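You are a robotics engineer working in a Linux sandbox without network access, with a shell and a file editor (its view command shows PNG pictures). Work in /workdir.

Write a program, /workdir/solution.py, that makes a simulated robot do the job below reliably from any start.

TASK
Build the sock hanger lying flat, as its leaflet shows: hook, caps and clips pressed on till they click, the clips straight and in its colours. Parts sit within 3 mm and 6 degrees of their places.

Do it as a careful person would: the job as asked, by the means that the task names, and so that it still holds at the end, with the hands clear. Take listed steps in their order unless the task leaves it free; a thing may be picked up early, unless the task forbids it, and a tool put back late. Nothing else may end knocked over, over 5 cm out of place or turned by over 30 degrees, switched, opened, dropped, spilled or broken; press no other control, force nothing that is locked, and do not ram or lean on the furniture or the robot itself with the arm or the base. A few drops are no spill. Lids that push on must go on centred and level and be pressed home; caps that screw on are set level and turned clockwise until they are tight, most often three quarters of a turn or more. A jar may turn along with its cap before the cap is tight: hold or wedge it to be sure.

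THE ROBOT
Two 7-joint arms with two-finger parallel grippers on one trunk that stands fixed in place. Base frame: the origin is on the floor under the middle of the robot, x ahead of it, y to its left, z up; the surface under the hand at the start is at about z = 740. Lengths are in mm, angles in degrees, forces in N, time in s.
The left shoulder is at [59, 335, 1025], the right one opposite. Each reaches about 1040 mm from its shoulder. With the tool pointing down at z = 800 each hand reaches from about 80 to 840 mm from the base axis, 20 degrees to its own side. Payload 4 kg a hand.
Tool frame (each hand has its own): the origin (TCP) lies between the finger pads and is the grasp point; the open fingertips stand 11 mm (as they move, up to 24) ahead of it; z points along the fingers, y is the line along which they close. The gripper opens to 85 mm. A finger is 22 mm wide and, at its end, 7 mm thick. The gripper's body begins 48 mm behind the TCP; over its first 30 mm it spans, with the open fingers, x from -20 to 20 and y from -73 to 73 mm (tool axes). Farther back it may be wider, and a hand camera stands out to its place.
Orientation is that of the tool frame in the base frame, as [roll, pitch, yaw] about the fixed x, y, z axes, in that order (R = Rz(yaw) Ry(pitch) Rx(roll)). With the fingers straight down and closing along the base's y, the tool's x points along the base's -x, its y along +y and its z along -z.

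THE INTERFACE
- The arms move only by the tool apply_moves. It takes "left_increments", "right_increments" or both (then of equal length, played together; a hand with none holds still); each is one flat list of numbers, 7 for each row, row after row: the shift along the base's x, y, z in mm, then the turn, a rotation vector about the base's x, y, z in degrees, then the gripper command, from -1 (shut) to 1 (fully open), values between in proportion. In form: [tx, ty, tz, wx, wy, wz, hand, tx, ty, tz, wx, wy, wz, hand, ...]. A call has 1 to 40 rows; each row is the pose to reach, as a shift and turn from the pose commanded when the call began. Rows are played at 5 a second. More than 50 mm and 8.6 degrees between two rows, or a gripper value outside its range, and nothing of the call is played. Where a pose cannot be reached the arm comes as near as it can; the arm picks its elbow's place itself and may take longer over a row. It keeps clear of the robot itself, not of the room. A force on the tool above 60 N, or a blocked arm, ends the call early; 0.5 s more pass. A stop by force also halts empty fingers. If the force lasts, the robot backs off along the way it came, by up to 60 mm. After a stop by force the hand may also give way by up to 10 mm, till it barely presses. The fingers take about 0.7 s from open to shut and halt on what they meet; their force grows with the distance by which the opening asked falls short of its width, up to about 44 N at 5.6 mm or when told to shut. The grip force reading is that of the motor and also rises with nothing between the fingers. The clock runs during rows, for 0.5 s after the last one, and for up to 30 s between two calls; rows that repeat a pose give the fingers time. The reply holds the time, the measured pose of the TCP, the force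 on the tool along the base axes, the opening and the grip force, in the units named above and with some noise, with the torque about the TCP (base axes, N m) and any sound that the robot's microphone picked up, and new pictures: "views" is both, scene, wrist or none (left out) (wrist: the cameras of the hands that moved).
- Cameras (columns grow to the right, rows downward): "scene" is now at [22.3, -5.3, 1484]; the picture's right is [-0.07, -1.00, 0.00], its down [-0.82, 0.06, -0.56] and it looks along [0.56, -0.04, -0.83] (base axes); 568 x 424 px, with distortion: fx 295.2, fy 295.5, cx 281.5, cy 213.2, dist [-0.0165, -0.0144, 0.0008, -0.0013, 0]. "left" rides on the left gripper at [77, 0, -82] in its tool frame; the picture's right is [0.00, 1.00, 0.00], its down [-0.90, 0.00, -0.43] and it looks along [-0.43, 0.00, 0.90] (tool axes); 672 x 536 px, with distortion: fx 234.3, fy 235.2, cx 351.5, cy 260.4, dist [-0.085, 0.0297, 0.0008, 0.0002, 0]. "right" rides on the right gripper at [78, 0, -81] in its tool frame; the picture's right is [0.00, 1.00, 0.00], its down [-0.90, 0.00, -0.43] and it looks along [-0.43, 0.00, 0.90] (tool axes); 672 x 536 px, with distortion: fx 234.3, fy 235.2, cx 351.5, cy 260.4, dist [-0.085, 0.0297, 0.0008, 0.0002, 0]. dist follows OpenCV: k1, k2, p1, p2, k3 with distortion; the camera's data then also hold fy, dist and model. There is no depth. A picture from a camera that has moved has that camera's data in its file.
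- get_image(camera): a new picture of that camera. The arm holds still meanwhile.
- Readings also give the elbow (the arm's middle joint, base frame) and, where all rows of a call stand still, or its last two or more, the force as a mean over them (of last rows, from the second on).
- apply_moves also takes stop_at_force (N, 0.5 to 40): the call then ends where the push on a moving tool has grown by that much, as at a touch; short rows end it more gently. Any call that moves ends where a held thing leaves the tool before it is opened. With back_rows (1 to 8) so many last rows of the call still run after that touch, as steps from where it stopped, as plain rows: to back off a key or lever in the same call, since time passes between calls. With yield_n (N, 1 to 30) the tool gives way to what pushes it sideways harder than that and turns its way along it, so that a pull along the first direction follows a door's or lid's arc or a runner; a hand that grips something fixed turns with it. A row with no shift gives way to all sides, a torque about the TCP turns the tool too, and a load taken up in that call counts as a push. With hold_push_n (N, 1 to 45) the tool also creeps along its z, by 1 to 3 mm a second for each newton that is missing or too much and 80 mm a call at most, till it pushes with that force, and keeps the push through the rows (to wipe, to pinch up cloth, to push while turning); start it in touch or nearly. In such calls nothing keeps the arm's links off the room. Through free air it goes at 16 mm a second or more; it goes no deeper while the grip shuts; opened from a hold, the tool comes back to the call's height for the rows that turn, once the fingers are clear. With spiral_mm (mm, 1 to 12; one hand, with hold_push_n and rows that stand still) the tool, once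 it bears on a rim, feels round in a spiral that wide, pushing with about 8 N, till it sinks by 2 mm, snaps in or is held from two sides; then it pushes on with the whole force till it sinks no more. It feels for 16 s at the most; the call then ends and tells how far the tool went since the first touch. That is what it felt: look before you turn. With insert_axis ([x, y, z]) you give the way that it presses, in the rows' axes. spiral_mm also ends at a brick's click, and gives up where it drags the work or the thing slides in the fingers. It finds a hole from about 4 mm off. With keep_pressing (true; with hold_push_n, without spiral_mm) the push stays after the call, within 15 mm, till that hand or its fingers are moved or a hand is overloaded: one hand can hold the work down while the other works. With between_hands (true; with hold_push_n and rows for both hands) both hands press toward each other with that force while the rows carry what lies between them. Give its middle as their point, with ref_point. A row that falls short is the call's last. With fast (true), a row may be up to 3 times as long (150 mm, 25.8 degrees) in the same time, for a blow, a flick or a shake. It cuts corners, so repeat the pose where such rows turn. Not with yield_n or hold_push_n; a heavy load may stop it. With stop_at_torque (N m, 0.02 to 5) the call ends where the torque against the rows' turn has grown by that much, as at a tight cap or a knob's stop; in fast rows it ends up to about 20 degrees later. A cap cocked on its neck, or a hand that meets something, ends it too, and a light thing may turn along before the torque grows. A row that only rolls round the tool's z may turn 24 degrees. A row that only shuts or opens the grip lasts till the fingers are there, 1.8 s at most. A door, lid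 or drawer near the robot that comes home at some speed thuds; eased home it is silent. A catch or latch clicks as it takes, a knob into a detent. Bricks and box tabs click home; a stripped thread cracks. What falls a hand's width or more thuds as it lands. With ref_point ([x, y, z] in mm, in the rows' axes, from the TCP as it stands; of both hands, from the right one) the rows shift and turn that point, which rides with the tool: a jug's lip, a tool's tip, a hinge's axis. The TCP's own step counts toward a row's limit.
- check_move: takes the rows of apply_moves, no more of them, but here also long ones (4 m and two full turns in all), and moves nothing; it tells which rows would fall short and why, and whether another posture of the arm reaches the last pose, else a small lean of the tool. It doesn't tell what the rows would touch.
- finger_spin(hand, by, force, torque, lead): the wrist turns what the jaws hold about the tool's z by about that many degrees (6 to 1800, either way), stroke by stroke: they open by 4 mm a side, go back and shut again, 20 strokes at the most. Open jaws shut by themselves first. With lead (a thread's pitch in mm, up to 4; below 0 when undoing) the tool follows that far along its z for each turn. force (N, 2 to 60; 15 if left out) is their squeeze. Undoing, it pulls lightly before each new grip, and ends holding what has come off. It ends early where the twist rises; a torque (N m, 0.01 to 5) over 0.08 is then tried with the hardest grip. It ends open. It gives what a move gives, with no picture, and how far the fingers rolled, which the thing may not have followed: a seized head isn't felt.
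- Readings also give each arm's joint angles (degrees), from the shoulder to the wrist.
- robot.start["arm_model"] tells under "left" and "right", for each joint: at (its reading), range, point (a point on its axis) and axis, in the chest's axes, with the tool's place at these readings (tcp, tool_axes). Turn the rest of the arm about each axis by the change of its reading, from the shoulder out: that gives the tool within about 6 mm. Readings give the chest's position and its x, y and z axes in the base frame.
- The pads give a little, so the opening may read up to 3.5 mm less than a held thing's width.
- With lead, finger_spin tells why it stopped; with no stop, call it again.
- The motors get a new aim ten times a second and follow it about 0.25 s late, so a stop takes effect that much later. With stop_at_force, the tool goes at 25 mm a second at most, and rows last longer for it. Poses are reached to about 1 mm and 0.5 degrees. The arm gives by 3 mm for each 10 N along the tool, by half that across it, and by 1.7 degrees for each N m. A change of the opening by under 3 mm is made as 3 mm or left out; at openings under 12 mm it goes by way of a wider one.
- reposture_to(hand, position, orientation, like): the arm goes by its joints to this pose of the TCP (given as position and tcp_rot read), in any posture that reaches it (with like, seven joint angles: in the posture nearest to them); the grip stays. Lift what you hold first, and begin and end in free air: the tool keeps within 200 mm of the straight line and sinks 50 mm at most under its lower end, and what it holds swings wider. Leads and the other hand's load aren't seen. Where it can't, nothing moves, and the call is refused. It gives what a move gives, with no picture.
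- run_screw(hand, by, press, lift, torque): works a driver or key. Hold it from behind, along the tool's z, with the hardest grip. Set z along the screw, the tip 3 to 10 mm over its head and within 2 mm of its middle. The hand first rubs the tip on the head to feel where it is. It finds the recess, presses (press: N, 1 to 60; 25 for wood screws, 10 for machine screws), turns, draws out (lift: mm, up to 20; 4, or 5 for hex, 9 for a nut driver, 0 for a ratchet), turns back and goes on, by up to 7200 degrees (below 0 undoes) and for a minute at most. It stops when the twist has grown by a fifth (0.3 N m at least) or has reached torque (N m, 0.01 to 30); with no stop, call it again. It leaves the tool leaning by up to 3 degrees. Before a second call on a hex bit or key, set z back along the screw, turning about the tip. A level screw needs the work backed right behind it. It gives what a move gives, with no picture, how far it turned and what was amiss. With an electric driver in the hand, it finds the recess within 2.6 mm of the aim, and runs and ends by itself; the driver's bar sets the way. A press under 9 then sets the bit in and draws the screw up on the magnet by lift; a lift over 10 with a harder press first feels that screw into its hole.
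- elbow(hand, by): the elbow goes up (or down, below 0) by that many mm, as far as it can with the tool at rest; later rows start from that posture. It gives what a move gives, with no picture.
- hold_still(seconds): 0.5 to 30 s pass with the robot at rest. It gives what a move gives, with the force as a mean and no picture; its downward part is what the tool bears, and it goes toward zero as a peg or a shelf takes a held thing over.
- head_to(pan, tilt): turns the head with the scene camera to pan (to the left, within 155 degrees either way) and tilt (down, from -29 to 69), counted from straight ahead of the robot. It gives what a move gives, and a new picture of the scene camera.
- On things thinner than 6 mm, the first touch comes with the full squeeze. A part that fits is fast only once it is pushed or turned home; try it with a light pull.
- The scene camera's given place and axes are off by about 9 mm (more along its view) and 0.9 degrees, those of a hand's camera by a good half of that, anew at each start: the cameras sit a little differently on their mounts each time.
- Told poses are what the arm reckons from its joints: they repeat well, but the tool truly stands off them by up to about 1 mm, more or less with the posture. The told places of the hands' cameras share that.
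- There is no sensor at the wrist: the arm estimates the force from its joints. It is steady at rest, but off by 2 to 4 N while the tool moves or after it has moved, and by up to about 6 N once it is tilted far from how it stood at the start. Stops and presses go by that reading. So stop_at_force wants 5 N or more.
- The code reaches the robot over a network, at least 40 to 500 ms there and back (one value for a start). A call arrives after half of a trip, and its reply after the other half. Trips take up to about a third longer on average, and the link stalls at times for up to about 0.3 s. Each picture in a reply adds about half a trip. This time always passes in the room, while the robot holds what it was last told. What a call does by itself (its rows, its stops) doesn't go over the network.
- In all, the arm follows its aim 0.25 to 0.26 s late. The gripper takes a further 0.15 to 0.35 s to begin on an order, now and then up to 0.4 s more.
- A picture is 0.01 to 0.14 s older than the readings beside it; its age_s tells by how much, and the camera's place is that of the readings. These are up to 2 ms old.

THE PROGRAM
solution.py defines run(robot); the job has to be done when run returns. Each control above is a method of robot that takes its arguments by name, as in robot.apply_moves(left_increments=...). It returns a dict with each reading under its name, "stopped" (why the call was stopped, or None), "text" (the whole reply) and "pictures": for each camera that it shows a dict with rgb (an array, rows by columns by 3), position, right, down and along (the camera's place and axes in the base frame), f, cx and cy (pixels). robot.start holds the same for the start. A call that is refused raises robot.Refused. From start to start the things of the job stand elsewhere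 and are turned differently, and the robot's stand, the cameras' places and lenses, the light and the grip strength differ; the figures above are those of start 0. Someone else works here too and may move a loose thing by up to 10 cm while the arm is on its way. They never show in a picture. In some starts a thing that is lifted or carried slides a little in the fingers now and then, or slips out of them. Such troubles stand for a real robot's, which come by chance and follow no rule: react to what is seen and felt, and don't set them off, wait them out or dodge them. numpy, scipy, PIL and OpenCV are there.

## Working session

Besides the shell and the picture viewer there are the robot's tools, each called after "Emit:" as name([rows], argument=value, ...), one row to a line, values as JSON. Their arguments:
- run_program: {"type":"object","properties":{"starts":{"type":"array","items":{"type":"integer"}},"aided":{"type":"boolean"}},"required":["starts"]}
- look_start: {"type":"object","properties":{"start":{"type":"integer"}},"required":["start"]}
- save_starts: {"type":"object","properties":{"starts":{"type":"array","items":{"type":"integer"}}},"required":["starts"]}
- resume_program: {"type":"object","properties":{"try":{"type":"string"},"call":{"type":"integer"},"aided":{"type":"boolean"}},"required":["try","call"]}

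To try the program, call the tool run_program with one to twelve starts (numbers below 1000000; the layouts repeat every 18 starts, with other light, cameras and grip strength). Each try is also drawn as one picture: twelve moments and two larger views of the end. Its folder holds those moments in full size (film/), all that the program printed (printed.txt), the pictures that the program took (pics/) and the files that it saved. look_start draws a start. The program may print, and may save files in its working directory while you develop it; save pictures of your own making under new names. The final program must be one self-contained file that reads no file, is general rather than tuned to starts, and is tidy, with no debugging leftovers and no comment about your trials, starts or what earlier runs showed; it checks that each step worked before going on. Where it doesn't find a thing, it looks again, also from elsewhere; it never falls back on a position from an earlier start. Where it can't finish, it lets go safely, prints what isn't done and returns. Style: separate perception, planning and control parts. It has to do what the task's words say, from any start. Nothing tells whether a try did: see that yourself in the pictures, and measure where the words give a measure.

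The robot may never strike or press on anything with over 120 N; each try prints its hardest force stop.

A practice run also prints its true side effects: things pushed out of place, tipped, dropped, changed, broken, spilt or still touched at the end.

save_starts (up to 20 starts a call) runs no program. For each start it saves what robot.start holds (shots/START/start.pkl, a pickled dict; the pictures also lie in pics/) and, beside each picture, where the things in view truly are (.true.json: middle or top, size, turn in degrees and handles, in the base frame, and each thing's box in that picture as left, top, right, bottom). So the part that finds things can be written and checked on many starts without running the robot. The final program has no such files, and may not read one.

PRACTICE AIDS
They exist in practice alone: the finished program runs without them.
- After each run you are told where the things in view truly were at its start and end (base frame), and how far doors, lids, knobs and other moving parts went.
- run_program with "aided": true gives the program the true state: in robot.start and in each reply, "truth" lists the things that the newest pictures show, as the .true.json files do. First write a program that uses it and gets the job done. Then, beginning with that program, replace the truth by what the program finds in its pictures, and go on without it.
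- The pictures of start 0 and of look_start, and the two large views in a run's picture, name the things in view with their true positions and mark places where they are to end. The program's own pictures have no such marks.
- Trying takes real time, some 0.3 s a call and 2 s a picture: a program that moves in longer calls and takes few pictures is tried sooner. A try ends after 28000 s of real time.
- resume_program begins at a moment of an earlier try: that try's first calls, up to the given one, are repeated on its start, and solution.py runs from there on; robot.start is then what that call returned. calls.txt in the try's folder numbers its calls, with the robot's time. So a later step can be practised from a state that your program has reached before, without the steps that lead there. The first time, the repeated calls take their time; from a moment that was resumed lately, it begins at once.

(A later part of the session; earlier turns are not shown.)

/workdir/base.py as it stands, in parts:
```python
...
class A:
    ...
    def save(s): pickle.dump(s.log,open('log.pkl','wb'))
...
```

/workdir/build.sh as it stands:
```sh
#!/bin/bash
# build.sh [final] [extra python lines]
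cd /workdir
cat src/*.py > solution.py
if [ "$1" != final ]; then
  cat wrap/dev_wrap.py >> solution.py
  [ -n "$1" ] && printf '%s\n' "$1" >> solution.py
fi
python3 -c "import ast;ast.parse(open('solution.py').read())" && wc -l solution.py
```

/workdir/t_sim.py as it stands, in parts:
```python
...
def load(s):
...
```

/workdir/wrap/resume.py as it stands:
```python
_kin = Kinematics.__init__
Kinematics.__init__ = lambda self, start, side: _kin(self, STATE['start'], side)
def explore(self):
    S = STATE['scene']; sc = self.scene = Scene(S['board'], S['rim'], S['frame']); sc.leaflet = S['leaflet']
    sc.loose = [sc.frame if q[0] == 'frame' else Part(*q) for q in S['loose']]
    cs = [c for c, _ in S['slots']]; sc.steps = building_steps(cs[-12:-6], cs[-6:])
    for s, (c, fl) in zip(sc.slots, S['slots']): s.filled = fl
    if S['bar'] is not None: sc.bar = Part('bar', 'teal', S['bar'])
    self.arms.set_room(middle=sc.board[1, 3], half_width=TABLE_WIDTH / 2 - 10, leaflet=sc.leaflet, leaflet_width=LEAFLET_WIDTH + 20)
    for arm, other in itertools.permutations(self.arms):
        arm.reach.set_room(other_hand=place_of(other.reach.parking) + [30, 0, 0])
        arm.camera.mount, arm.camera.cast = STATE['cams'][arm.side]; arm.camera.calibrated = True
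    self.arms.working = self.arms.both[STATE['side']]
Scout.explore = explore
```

Emit:
run_program(starts=[189,190,193,195,196,197])

```text
start 189: the program ran to its end; ended at 976 s after 588 calls; force stops 0; side effects: none; picture: runs/080_start189/film.png
truly, at the start (base frame, mm): white hanger frame middle [616.0, 35.0, 760.0], turned -90.0 degrees; teal hanger bar middle [357.0, 76.0, 751.0], turned 94.0 degrees; grey hanger link middle [610.0, 417.0, 755.0], turned 48.0 degrees; grey hanger link middle [738.0, -342.0, 753.0], turned -169.0 degrees; teal hanger hook middle [716.0, -49.0, 756.0], turned 163.0 degrees; black press cap middle [753.0, 235.0, 746.0], turned -172.0 degrees; black press cap middle [698.0, 182.0, 755.0], turned 29.0 degrees; black press cap middle [650.0, -192.0, 755.0], turned 168.0 degrees; black press cap middle [707.0, -167.0, 755.0], turned 118.0 degrees; red hanger clip middle [428.0, 398.0, 756.0], turned -78.0 degrees; yellow hanger clip middle [480.0, 44.0, 756.0], turned 140.0 degrees; blue hanger clip middle [414.0, 289.0, 756.0], turned -46.0 degrees; blue hanger clip middle [427.0, -239.0, 756.0], turned -166.0 degrees; yellow hanger clip middle [433.0, -337.0, 756.0], turned -71.0 degrees; red hanger clip middle [520.0, 128.0, 756.0], turned 112.0 degrees; blue hanger clip middle [510.0, -83.0, 756.0], turned -27.0 degrees
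truly, at the end (base frame, mm): white hanger frame middle [625.0, 32.0, 760.0], turned -89.0 degrees; teal hanger bar middle [507.0, 31.0, 761.0], turned -89.0 degrees; grey hanger link middle [549.0, 181.0, 766.0], turned 91.0 degrees; grey hanger link middle [553.0, -119.0, 766.0], turned -90.0 degrees; teal hanger hook middle [682.0, 32.0, 756.0], turned -89.0 degrees; black press cap middle [501.0, 181.0, 770.0], turned -168.0 degrees; black press cap middle [598.0, 182.0, 770.0], turned -1.0 degrees; black press cap middle [601.0, -118.0, 770.0], turned 168.0 degrees; black press cap middle [505.0, -119.0, 770.0], turned 118.0 degrees; red hanger clip middle [566.0, -84.0, 756.0], turned -89.0 degrees; yellow hanger clip middle [469.0, 8.0, 756.0], turned -89.0 degrees; blue hanger clip middle [565.0, 54.0, 756.0], turned -89.0 degrees; blue hanger clip middle [467.0, 146.0, 756.0], turned -90.0 degrees; yellow hanger clip middle [469.0, 54.0, 756.0], turned -89.0 degrees; red hanger clip middle [470.0, -38.0, 756.0], turned -89.0 degrees; blue hanger clip middle [471.0, -84.0, 756.0], turned -90.0 degrees
Trouble: the teal hook has moved
The sock hanger is built.

start 190: the program ran to its end; ended at 963 s after 582 calls; force stops 0; side effects: none; picture: runs/080_start190/film.png
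truly, at the start (base frame, mm): white hanger frame middle [665.0, 35.0, 760.0], turned -90.0 degrees; teal hanger bar middle [479.0, 35.0, 760.0], turned -90.0 degrees; grey hanger link middle [773.0, 480.0, 754.0], turned -71.0 degrees; grey hanger link middle [758.0, -413.0, 753.0], turned 75.0 degrees; teal hanger hook middle [834.0, -217.0, 747.0], turned -142.0 degrees; black press cap middle [745.0, 304.0, 755.0], turned -25.0 degrees; black press cap middle [825.0, 202.0, 746.0], turned -53.0 degrees; black press cap middle [800.0, -19.0, 746.0], turned 57.0 degrees; black press cap middle [717.0, -206.0, 755.0], turned 111.0 degrees; red hanger clip middle [602.0, 216.0, 756.0], turned 8.0 degrees; yellow hanger clip middle [456.0, -301.0, 756.0], turned -46.0 degrees; blue hanger clip middle [545.0, 297.0, 756.0], turned 18.0 degrees; blue hanger clip middle [563.0, -81.0, 756.0], turned -41.0 degrees; yellow hanger clip middle [505.0, -409.0, 756.0], turned -152.0 degrees; red hanger clip middle [600.0, 416.0, 756.0], turned 1.0 degrees; blue hanger clip middle [482.0, -218.0, 756.0], turned -98.0 degrees
truly, at the end (base frame, mm): white hanger frame middle [674.0, 37.0, 760.0], turned -89.0 degrees; teal hanger bar middle [558.0, 35.0, 761.0], turned -89.0 degrees; grey hanger link middle [600.0, 186.0, 766.0], turned -89.0 degrees; grey hanger link middle [603.0, -114.0, 766.0], turned 91.0 degrees; teal hanger hook middle [732.0, 38.0, 756.0], turned -90.0 degrees; black press cap middle [552.0, 185.0, 770.0], turned -23.0 degrees; black press cap middle [555.0, -115.0, 770.0], turned -51.0 degrees; black press cap middle [647.0, 187.0, 770.0], turned 88.0 degrees; black press cap middle [650.0, -113.0, 770.0], turned 111.0 degrees; red hanger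 clip middle [614.0, 151.0, 756.0], turned -89.0 degrees; yellow hanger clip middle [614.0, 105.0, 756.0], turned -89.0 degrees; blue hanger clip middle [615.0, 13.0, 756.0], turned -89.0 degrees; blue hanger clip middle [615.0, 59.0, 756.0], turned -89.0 degrees; yellow hanger clip middle [520.0, 12.0, 756.0], turned -90.0 degrees; red hanger clip middle [616.0, -78.0, 756.0], turned -90.0 degrees; blue hanger clip middle [520.0, -80.0, 756.0], turned -90.0 degrees
Trouble: the grey link has moved
The sock hanger is built.

start 193: the program ran to its end; ended at 1012 s after 552 calls; force stops 0; side effects: none; picture: runs/080_start193/film.png
truly, at the start (base frame, mm): white hanger frame middle [613.0, -75.0, 760.0], turned -80.0 degrees; teal hanger bar middle [473.0, -71.0, 760.0], turned -72.0 degrees; grey hanger link middle [750.0, 2.0, 755.0], turned -154.0 degrees; grey hanger link middle [719.0, -542.0, 755.0], turned -25.0 degrees; teal hanger hook middle [703.0, -345.0, 756.0], turned -125.0 degrees; black press cap middle [700.0, 303.0, 755.0], turned 64.0 degrees; black press cap middle [808.0, 291.0, 746.0], turned -160.0 degrees; black press cap middle [716.0, -162.0, 755.0], turned -173.0 degrees; black press cap middle [714.0, -217.0, 755.0], turned 8.0 degrees; red hanger clip middle [479.0, 201.0, 756.0], turned -120.0 degrees; yellow hanger clip middle [458.0, -392.0, 756.0], turned -121.0 degrees; blue hanger clip middle [648.0, 142.0, 756.0], turned 72.0 degrees; blue hanger clip middle [580.0, -420.0, 756.0], turned -90.0 degrees; yellow hanger clip middle [548.0, -541.0, 756.0], turned -69.0 degrees; red hanger clip middle [581.0, 204.0, 756.0], turned 100.0 degrees; blue hanger clip middle [541.0, -313.0, 756.0],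 turned -41.0 degrees
truly, at the end (base frame, mm): white hanger frame middle [673.0, -114.0, 760.0], turned -90.0 degrees; teal hanger bar middle [556.0, -114.0, 761.0], turned -90.0 degrees; grey hanger link middle [599.0, 36.0, 766.0], turned -91.0 degrees; grey hanger link middle [600.0, -264.0, 766.0], turned -90.0 degrees; teal hanger hook middle [731.0, -115.0, 756.0], turned -90.0 degrees; black press cap middle [647.0, 36.0, 770.0], turned 64.0 degrees; black press cap middle [551.0, 36.0, 770.0], turned -160.0 degrees; black press cap middle [552.0, -264.0, 770.0], turned -170.0 degrees; black press cap middle [647.0, -264.0, 770.0], turned 11.0 degrees; red hanger clip middle [613.0, -229.0, 756.0], turned -90.0 degrees; yellow hanger clip middle [613.0, -183.0, 756.0], turned -90.0 degrees; blue hanger clip middle [613.0, -91.0, 756.0], turned -90.0 degrees; blue hanger clip middle [613.0, -137.0, 756.0], turned -90.0 degrees; yellow hanger clip middle [518.0, -91.0, 756.0], turned -90.0 degrees; red hanger clip middle [613.0, 0.0, 756.0], turned -89.0 degrees; blue hanger clip middle [518.0, -229.0, 756.0], turned -90.0 degrees
Trouble: the blue clip has slipped out of the fingers
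The sock hanger is built.

start 195: the program ran to its end; ended at 975 s after 591 calls; force stops 0; side effects: none; picture: runs/080_start195/film.png
truly, at the start (base frame, mm): white hanger frame middle [548.0, -13.0, 760.0], turned -86.0 degrees; teal hanger bar middle [420.0, -38.0, 760.0], turned -90.0 degrees; grey hanger link middle [749.0, 365.0, 752.0], turned 64.0 degrees; grey hanger link middle [669.0, -450.0, 755.0], turned -151.0 degrees; teal hanger hook middle [663.0, -277.0, 756.0], turned -134.0 degrees; black press cap middle [666.0, -9.0, 755.0], turned 121.0 degrees; black press cap middle [716.0, 171.0, 755.0], turned 76.0 degrees; black press cap middle [715.0, -74.0, 755.0], turned -86.0 degrees; black press cap middle [753.0, -103.0, 746.0], turned 145.0 degrees; red hanger clip middle [529.0, 401.0, 756.0], turned 11.0 degrees; yellow hanger clip middle [405.0, -336.0, 756.0], turned 84.0 degrees; blue hanger clip middle [423.0, 166.0, 756.0], turned -107.0 degrees; blue hanger clip middle [520.0, -343.0, 756.0], turned -90.0 degrees; yellow hanger clip middle [413.0, -455.0, 756.0], turned 72.0 degrees; red hanger clip middle [569.0, 196.0, 756.0], turned 112.0 degrees; blue hanger clip middle [467.0, -260.0, 756.0], turned -60.0 degrees
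truly, at the end (base frame, mm): white hanger frame middle [619.0, -33.0, 760.0], turned -90.0 degrees; teal hanger bar middle [502.0, -34.0, 761.0], turned -90.0 degrees; grey hanger link middle [546.0, 117.0, 766.0], turned -89.0 degrees; grey hanger link middle [545.0, -183.0, 766.0], turned -90.0 degrees; teal hanger hook middle [677.0, -33.0, 756.0], turned -90.0 degrees; black press cap middle [593.0, -183.0, 770.0], turned 120.0 degrees; black press cap middle [593.0, 117.0, 770.0], turned 76.0 degrees; black press cap middle [497.0, -184.0, 770.0], turned -57.0 degrees; black press cap middle [498.0, 116.0, 770.0], turned 144.0 degrees; red hanger clip middle [464.0, 35.0, 756.0], turned -90.0 degrees; yellow hanger clip middle [559.0, -102.0, 756.0], turned -90.0 degrees; blue hanger clip middle [464.0, 81.0, 756.0], turned -89.0 degrees; blue hanger clip middle [559.0, -10.0, 756.0], turned -90.0 degrees; yellow hanger clip middle [559.0, 36.0, 756.0], turned -90.0 degrees; red hanger clip middle [559.0, 82.0, 756.0], turned -90.0 degrees; blue hanger clip middle [559.0, -56.0, 756.0], turned -90.0 degrees
The sock hanger is built.

start 196: the program ran to its end; ended at 1113 s after 703 calls; force stops 0; side effects: none; picture: runs/080_start196/film.png
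truly, at the start (base frame, mm): white hanger frame middle [711.0, -111.0, 760.0], turned -90.0 degrees; teal hanger bar middle [525.0, -112.0, 760.0], turned -90.0 degrees; grey hanger link middle [819.0, 221.0, 755.0], turned -30.0 degrees; grey hanger link middle [820.0, -526.0, 755.0], turned -89.0 degrees; teal hanger hook middle [787.0, -348.0, 756.0], turned 105.0 degrees; black press cap middle [843.0, 75.0, 746.0], turned 121.0 degrees; black press cap middle [784.0, 325.0, 755.0], turned -142.0 degrees; black press cap middle [861.0, -203.0, 746.0], turned -158.0 degrees; black press cap middle [777.0, -268.0, 755.0], turned 90.0 degrees; red hanger clip middle [515.0, 240.0, 756.0], turned 119.0 degrees; yellow hanger clip middle [464.0, -193.0, 749.0], turned -82.0 degrees; blue hanger clip middle [627.0, 245.0, 756.0], turned -5.0 degrees; blue hanger clip middle [588.0, -549.0, 757.0], turned -6.0 degrees; yellow hanger clip middle [520.0, -508.0, 756.0], turned 117.0 degrees; red hanger clip middle [614.0, -15.0, 756.0], turned -176.0 degrees; blue hanger clip middle [578.0, -191.0, 756.0], turned 21.0 degrees
truly, at the end (base frame, mm): white hanger frame middle [719.0, -112.0, 760.0], turned -89.0 degrees; teal hanger bar middle [602.0, -114.0, 761.0], turned -89.0 degrees; grey hanger link middle [643.0, 37.0, 766.0], turned -89.0 degrees; grey hanger link middle [648.0, -263.0, 766.0], turned -89.0 degrees; teal hanger hook middle [777.0, -110.0, 756.0], turned -87.0 degrees; black press cap middle [691.0, 38.0, 770.0], turned 145.0 degrees; black press cap middle [595.0, 36.0, 770.0], turned -140.0 degrees; black press cap middle [600.0, -264.0, 770.0], turned -157.0 degrees; black press cap middle [696.0, -262.0, 770.0], turned 92.0 degrees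; red hanger clip middle [563.0, -46.0, 756.0], turned -89.0 degrees; yellow hanger clip middle [564.0, -137.0, 756.0], turned -90.0 degrees; blue hanger clip middle [659.0, -91.0, 756.0], turned -88.0 degrees; blue hanger clip middle [566.0, -229.0, 756.0], turned -89.0 degrees; yellow hanger clip middle [658.0, -44.0, 756.0], turned -89.0 degrees; red hanger clip middle [658.0, 2.0, 756.0], turned -89.0 degrees; blue hanger clip middle [660.0, -136.0, 756.0], turned -89.0 degrees
Trouble: the yellow clip has slipped out of the fingers
Trouble: the yellow clip has slipped out of the fingers
Trouble: the yellow clip has slipped out of the fingers
Trouble: the red clip has slipped out of the fingers
The sock hanger is built.

start 197: the program ran to its end; ended at 1026 s after 602 calls; force stops 0; side effects: none; picture: runs/080_start197/film.png
truly, at the start (base frame, mm): white hanger frame middle [665.0, 35.0, 760.0], turned -90.0 degrees; teal hanger bar middle [497.0, 11.0, 760.0], turned -105.0 degrees; grey hanger link middle [806.0, 415.0, 753.0], turned -106.0 degrees; grey hanger link middle [898.0, -227.0, 746.0], turned -121.0 degrees; teal hanger hook middle [725.0, -382.0, 756.0], turned 91.0 degrees; black press cap middle [769.0, 259.0, 755.0], turned -116.0 degrees; black press cap middle [804.0, 337.0, 746.0], turned -173.0 degrees; black press cap middle [707.0, -196.0, 755.0], turned -119.0 degrees; black press cap middle [799.0, -57.0, 746.0], turned -121.0 degrees; red hanger clip middle [497.0, 290.0, 756.0], turned 169.0 degrees; yellow hanger clip middle [475.0, -248.0, 756.0], turned -101.0 degrees; blue hanger clip middle [593.0, 173.0, 756.0], turned -163.0 degrees; blue hanger clip middle [580.0, -404.0, 756.0], turned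 155.0 degrees; yellow hanger clip middle [419.0, -348.0, 749.0], turned -101.0 degrees; red hanger clip middle [597.0, 333.0, 756.0], turned 164.0 degrees; blue hanger clip middle [597.0, -20.0, 756.0], turned 17.0 degrees
truly, at the end (base frame, mm): white hanger frame middle [679.0, 36.0, 760.0], turned -90.0 degrees; teal hanger bar middle [562.0, 35.0, 761.0], turned -90.0 degrees; grey hanger link middle [605.0, 186.0, 766.0], turned 91.0 degrees; grey hanger link middle [606.0, -114.0, 766.0], turned -90.0 degrees; teal hanger hook middle [737.0, 36.0, 756.0], turned -90.0 degrees; black press cap middle [653.0, 186.0, 770.0], turned -115.0 degrees; black press cap middle [557.0, 185.0, 770.0], turned -171.0 degrees; black press cap middle [654.0, -114.0, 770.0], turned -119.0 degrees; black press cap middle [557.0, -115.0, 770.0], turned -121.0 degrees; red hanger clip middle [620.0, -79.0, 756.0], turned -90.0 degrees; yellow hanger clip middle [523.0, 12.0, 756.0], turned -90.0 degrees; blue hanger clip middle [523.0, -80.0, 756.0], turned -90.0 degrees; blue hanger clip middle [523.0, 150.0, 756.0], turned -90.0 degrees; yellow hanger clip middle [523.0, 59.0, 756.0], turned -90.0 degrees; red hanger clip middle [619.0, 151.0, 756.0], turned -89.0 degrees; blue hanger clip middle [620.0, 13.0, 756.0], turned -90.0 degrees
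The sock hanger is built.
```

View /workdir/runs/079_start182/film.png

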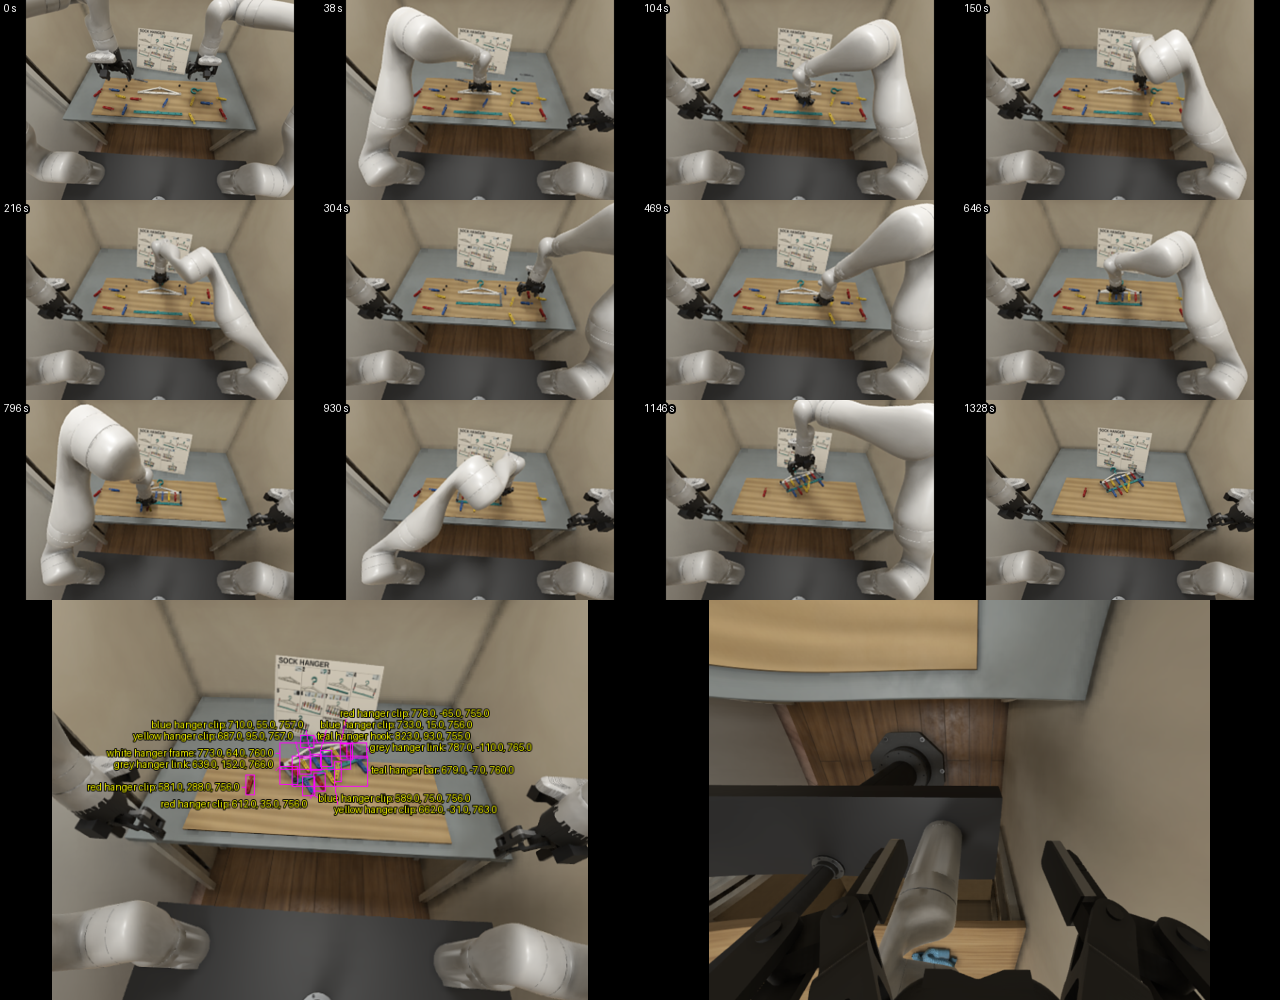

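```bash
cd /workdir; cmp solution.py final_v4.py && echo same; cat rs.py; ls tx; ls runs/079_start182/pics | grep png | sort -n | tr '\n' ' ' | sed 's/.png//g; s/_left/l/g; s/_right/r/g'; echo; ls runs/079_start185/pics | grep png | sort -n | head -110 | tr '\n' ' ' | sed 's/.png//g; s/_left/l/g; s/_right/r/g'
```

```text
same
"""rs.py RUN CALL [extra] : solution.py that takes up the state of the last picture up to CALL"""
import sys,pickle,glob,base64,subprocess
d=sorted(glob.glob(f'runs/*{sys.argv[1]}*'))[-1]; call=int(sys.argv[2]); L=pickle.load(open(d+'/looks.pkl','rb'))
looks=[l for l in L['looks'] if l['n']<=call+1]
state=dict(start={k:L['start'][k] for k in ('arm_model','chest position')},scene=looks[-1]['scene'],side=looks[-1]['side'],
  cams={s:[(l['mount'],l['cast']) for l in looks if l['side']==s][-1] for s in ('left','right')})
subprocess.run(['./build.sh','MOST_TROUBLES = 8; MOST_STEPS = 60'])
open('solution.py','a').write(f"STATE = pickle.loads(__import__('base64').b64decode({base64.b64encode(pickle.dumps(state))!r}))\n"+open('wrap/resume.py').read()+(open(sys.argv[3]).read() if len(sys.argv)>3 else ''))
elbow.py
faults.py
hook.py
mem.py
old_holds.py
phantom.py
ramp.py
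short.py
still.py
swivel.py
tillhook.py
000l 000r 000_scene 005r 010l 015l 018l 020l 023l 025l 028l 030l 035r 038r 040r 043r 045r 048r 050r 053r 055r 058r 061r 063r 074r 084r 086r 096r 105r 107r 113r 122r 125r 136r 145r 147r 150r 155r 162r 164r 167r 174r 181r 183r 189r 199r 204l 206l 212l 218l 220l 226l 239l 241l 243l 248l 259l 261l 263l 269l 279l 281l 283l 289l 300l 305r 307r 312r 323r 325r 327r 332r 343r 345r 347r 352r 363r 365r 367r 372r 384r 389r 393r 400r 410r 415r 417r 425r 427r 429r 431r 436r 447r 450r 452r 458r 469r 471r 473r 478r 489r 491r 493r 501r 503r 505r 509l 512l 517l 531l 556l 594l 600l 602l 604l 606l 610l 613l 620l 622l 627l 638l 641l 651l 655l 657l 662l 672l 674l 676l 682l 688l 690l 695l 705l 709r 711r 717r 723r 725r 730r 737r 739r 741r 746r 748r 750r 755r 757r 760r 765r 767r 769r 774r 776r 778r 783r 785r 787r 792r 794r 796r 801r 804r 806r 811r 813r 815r 820r 822r 824r 829r 831r 833r 838r 840r 842r 847r 850r 852r 857r 859r 861r 866r 868r 870r 875r 877r 879r 884r 886r 888r 893r 895r 898r 903r 905r 907r 912r 914r 916r 921r 923r 925r 930r 932r 934r 
000l 000r 000_scene 005r 010l 016l 018l 021l 024l 026l 029l 031l 037r 039r 042r 045r 047r 050r 052r 055r 057r 061r 063r 066r 072r 082r 084r 088r 091r 093r 096r 102r 109r 111r 117r 126r 135r 138r 140r 145r 152r 157l 159l 165l 177l 182r 185r 193r 199r 202r 207r 214r 216r 222r 228r 230r 236r 242r 244r 250r 256r 259r 264r 270r 273r 278r 284r 287r 292r 298r 300r 306r 312r 314r 320r 326r 328r 333r 340r 342r 347r 354r 356r 361r 367r 369r 375r 381r 383r 388r 395r 397r 402r 408r 411r 416r 422r 424r 429r 436r 438r 443r 449r 451r 457r 463r 465r 470r 476r 479r 
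```

```bash
cd /workdir && cat > sheet.py <<'EOF'
import sys,glob,json,numpy as np,cv2
from PIL import Image
d=sorted(glob.glob(f'runs/*{sys.argv[2]}*'))[-1]; ims=[]; sc=float(sys.argv[3]); k=int(2.6/sc)
for n in sys.argv[4:]:
    f=glob.glob(f'{d}/pics/{int(n):03d}_*.png')[0]; p=json.load(open(f[:-4]+'.json'))
    im=cv2.resize(np.array(Image.open(f).convert('RGB')),None,fx=sc,fy=sc,interpolation=cv2.INTER_AREA)
    ims.append(cv2.putText(im,f.split('/')[-1][:-4]+' '+str(np.round(p['position']).astype(int)),(3,15),0,.5,(0,255,0),1))
ims+=[ims[0]*0]*(-len(ims)%k)
Image.fromarray(np.vstack([np.hstack(ims[i:i+k]) for i in range(0,len(ims),k)])).save('v/'+sys.argv[1])
EOF
python3 sheet.py a.png 079_start182 0.6 674 676 682 688 690 695 705 709 711 717 723 725 730 737 739 741; python3 sheet.py b.png 079_start185 0.6 182 185 193 199 202 207 214 216 222 228 230 236; cat wrap/resume.py; head -c 600 runs/079_start182/pics/695_left.json
```

```text
_kin = Kinematics.__init__
Kinematics.__init__ = lambda self, start, side: _kin(self, STATE['start'], side)
def explore(self):
    S = STATE['scene']; sc = self.scene = Scene(S['board'], S['rim'], S['frame']); sc.leaflet = S['leaflet']
    sc.loose = [sc.frame if q[0] == 'frame' else Part(*q) for q in S['loose']]
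    cs = [c for c, _ in S['slots']]; sc.steps = building_steps(cs[-12:-6], cs[-6:])
    for s, (c, fl) in zip(sc.slots, S['slots']): s.filled = fl
    if S['bar'] is not None: sc.bar = Part('bar', 'teal', S['bar'])
    self.arms.set_room(middle=sc.board[1, 3], half_width=TABLE_WIDTH / 2 - 10, leaflet=sc.leaflet, leaflet_width=LEAFLET_WIDTH + 20)
    for arm, other in itertools.permutations(self.arms):
        arm.reach.set_room(other_hand=place_of(other.reach.parking) + [30, 0, 0])
        arm.camera.mount, arm.camera.cast = STATE['cams'][arm.side]; arm.camera.calibrated = True
    self.arms.working = self.arms.both[STATE['side']]
Scout.explore = explore
{"position": [519.8, 101.8, 894.4], "right": [-0.0232, -0.9997, 0.0009], "down": [-0.9724, 0.0229, 0.2322], "along": [-0.2322, 0.0046, -0.9727], "f": 234.3, "cx": 351.5, "cy": 260.4, "fy": 235.2, "dist": [-0.085, 0.0297, 0.0008, 0.0002, 0], "model": "radial", "age_s": 0.042}
```

View /workdir/v/a.png

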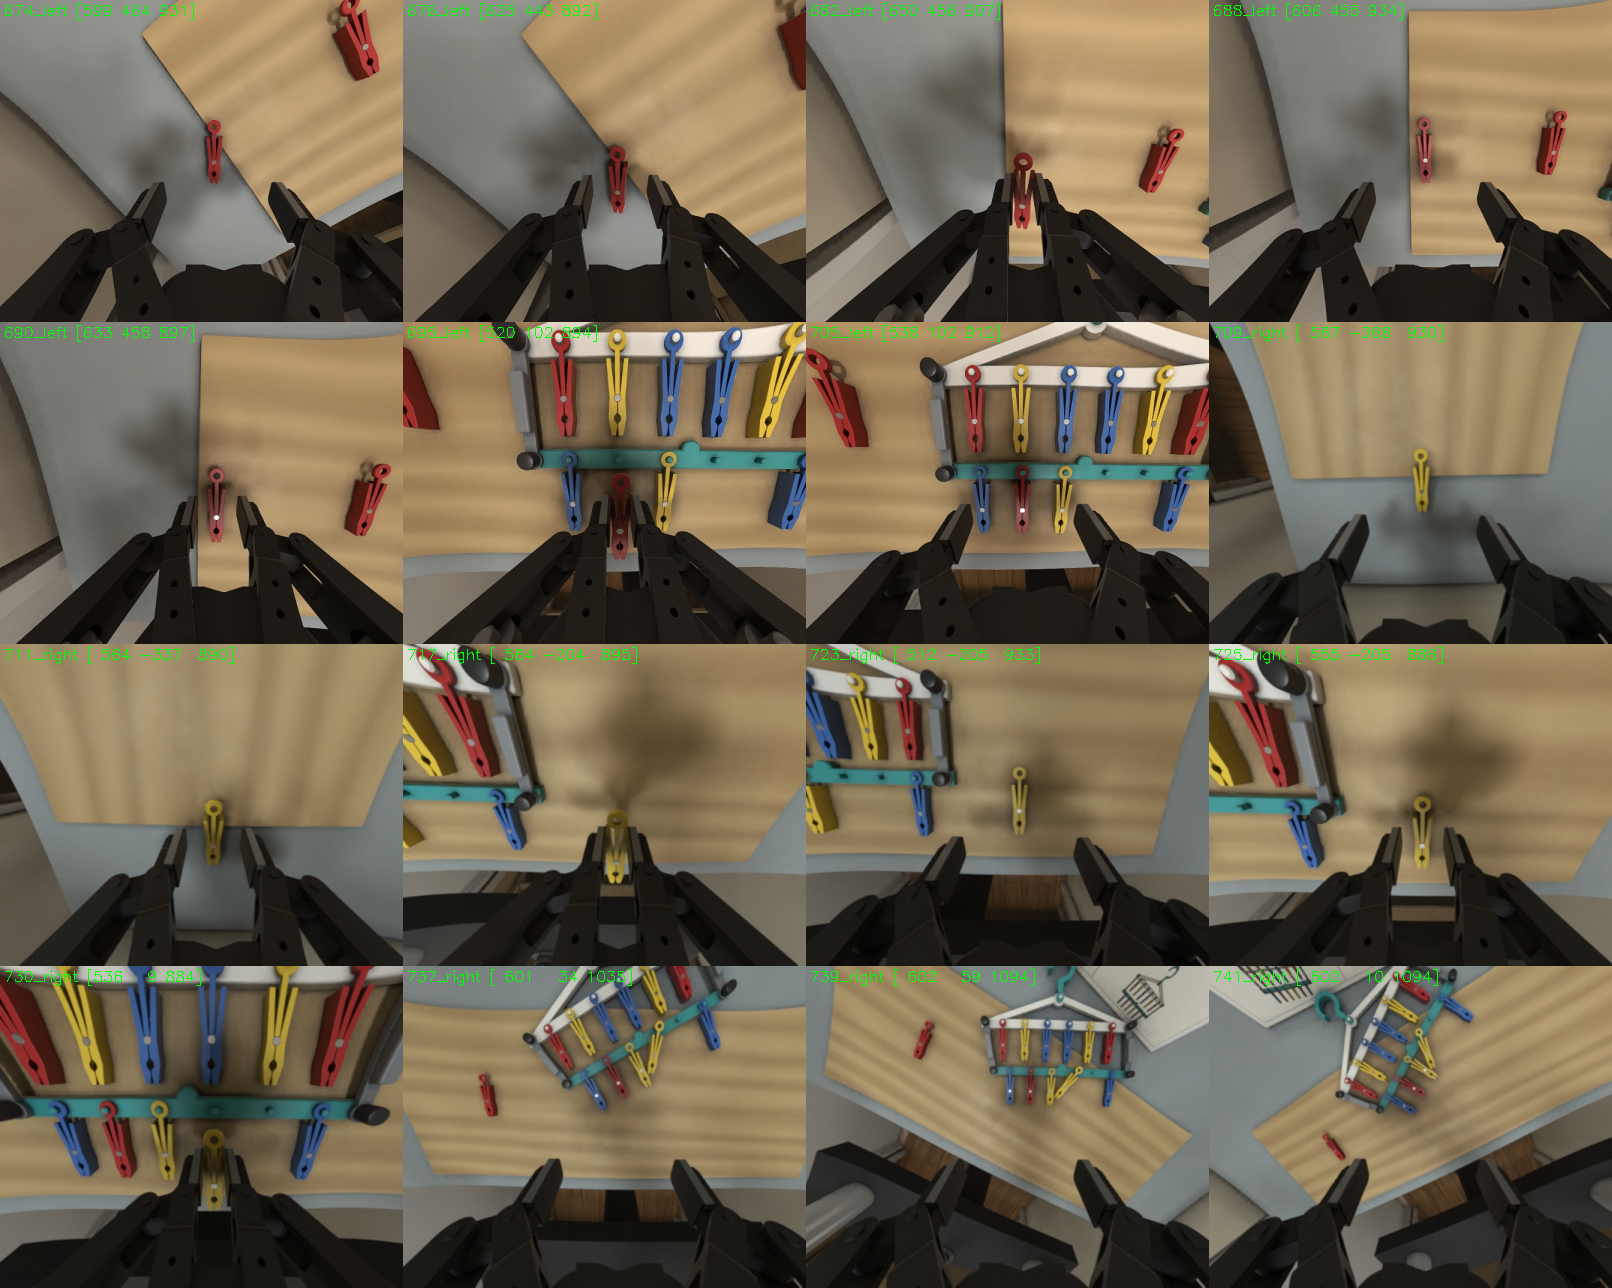

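View /workdir/v/b.png

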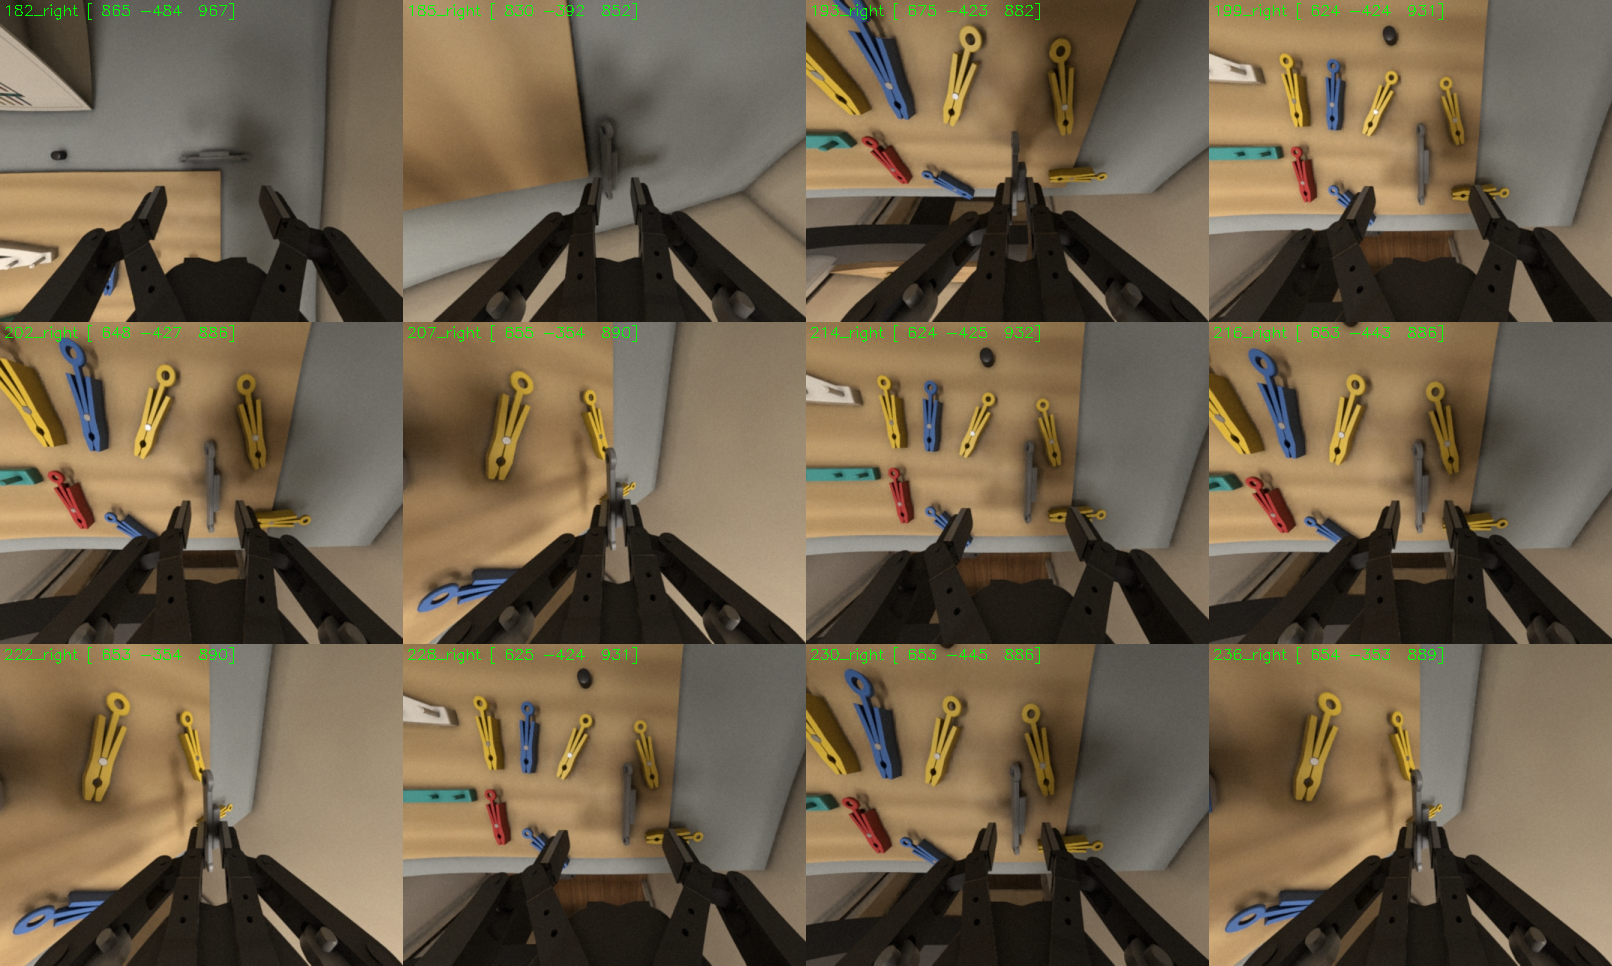

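```bash
cd /workdir && ls && wc -l src/* && cat build.sh && cat ed.py && ls runs | tail -22
```

```text
ba.py
base.py
build.sh
cal0.pkl
cam.py
data
dev.py
dev_data.py
ed.py
ex
final_v1.py
final_v2.py
final_v3.py
final_v4.py
kin_test.py
lg
ortho.py
pics
rs.py
runs
sheet.py
shots
show_true.py
sm
solution.py
src
src_bak1
src_bak2
src_bak3
src_bak4
src_bak5
src_bak6
src_bak7
start0
t_bar.py
t_cal.py
t_cap.py
t_cap2.py
t_col.py
t_comp.py
t_crop.py
t_crop2.py
t_dark.py
t_end.py
t_find.py
t_heldlink.py
t_lay2.py
t_layout.py
t_leaf.py
t_link.py
t_lk.py
t_lk_data.py
t_mem.py
t_ov.py
t_ov2.py
t_ph.py
t_plan.py
t_route.py
t_route2.py
t_shape.py
t_sim.py
t_stem.py
t_tmp.py
t_tmp2.py
t_track.py
tx
v
wrap
    94 src/00_head.py
   202 src/10_parts.py
   262 src/20_view.py
   149 src/24_layout.py
   321 src/26_find.py
   237 src/30_scene.py
   244 src/40_kinematics.py
   536 src/44_plan.py
   169 src/60_arm.py
   179 src/62_scout.py
   294 src/64_handler.py
   152 src/70_job.py
  2839 total
#!/bin/bash
# build.sh [final] [extra python lines]
cd /workdir
cat src/*.py > solution.py
if [ "$1" != final ]; then
  cat wrap/dev_wrap.py >> solution.py
  [ -n "$1" ] && printf '%s\n' "$1" >> solution.py
fi
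python3 -c "import ast;ast.parse(open('solution.py').read())" && wc -l solution.py
def sub(path, old, new, count=1):
    path='/workdir/'+path; s=open(path).read(); assert old in s, (path, old[:60]); open(path,'w').write(s.replace(old,new,count))
def between(path, first, last, new):
    path='/workdir/'+path; s=open(path).read(); a=s.index(first); b=s.index(last,a) if last else len(s); open(path,'w').write(s[:a]+new+s[b:])
HEAD,KIT,VIEW,LAY,FIND,S,KIN,P,A,SC,H,J=['src/'+n+'.py' for n in '00_head 10_parts 20_view 24_layout 26_find 30_scene 40_kinematics 44_plan 60_arm 62_scout 64_handler 70_job'.split()]
W='wrap/dev_wrap.py'
076_start641
076_start750
077_start116
078_start114
078_start115
078_start122
078_start205
078_start314
078_start641
078_start750
079_start180
079_start181
079_start182
079_start183
079_start184
079_start185
080_start189
080_start190
080_start193
080_start195
080_start196
080_start197
```

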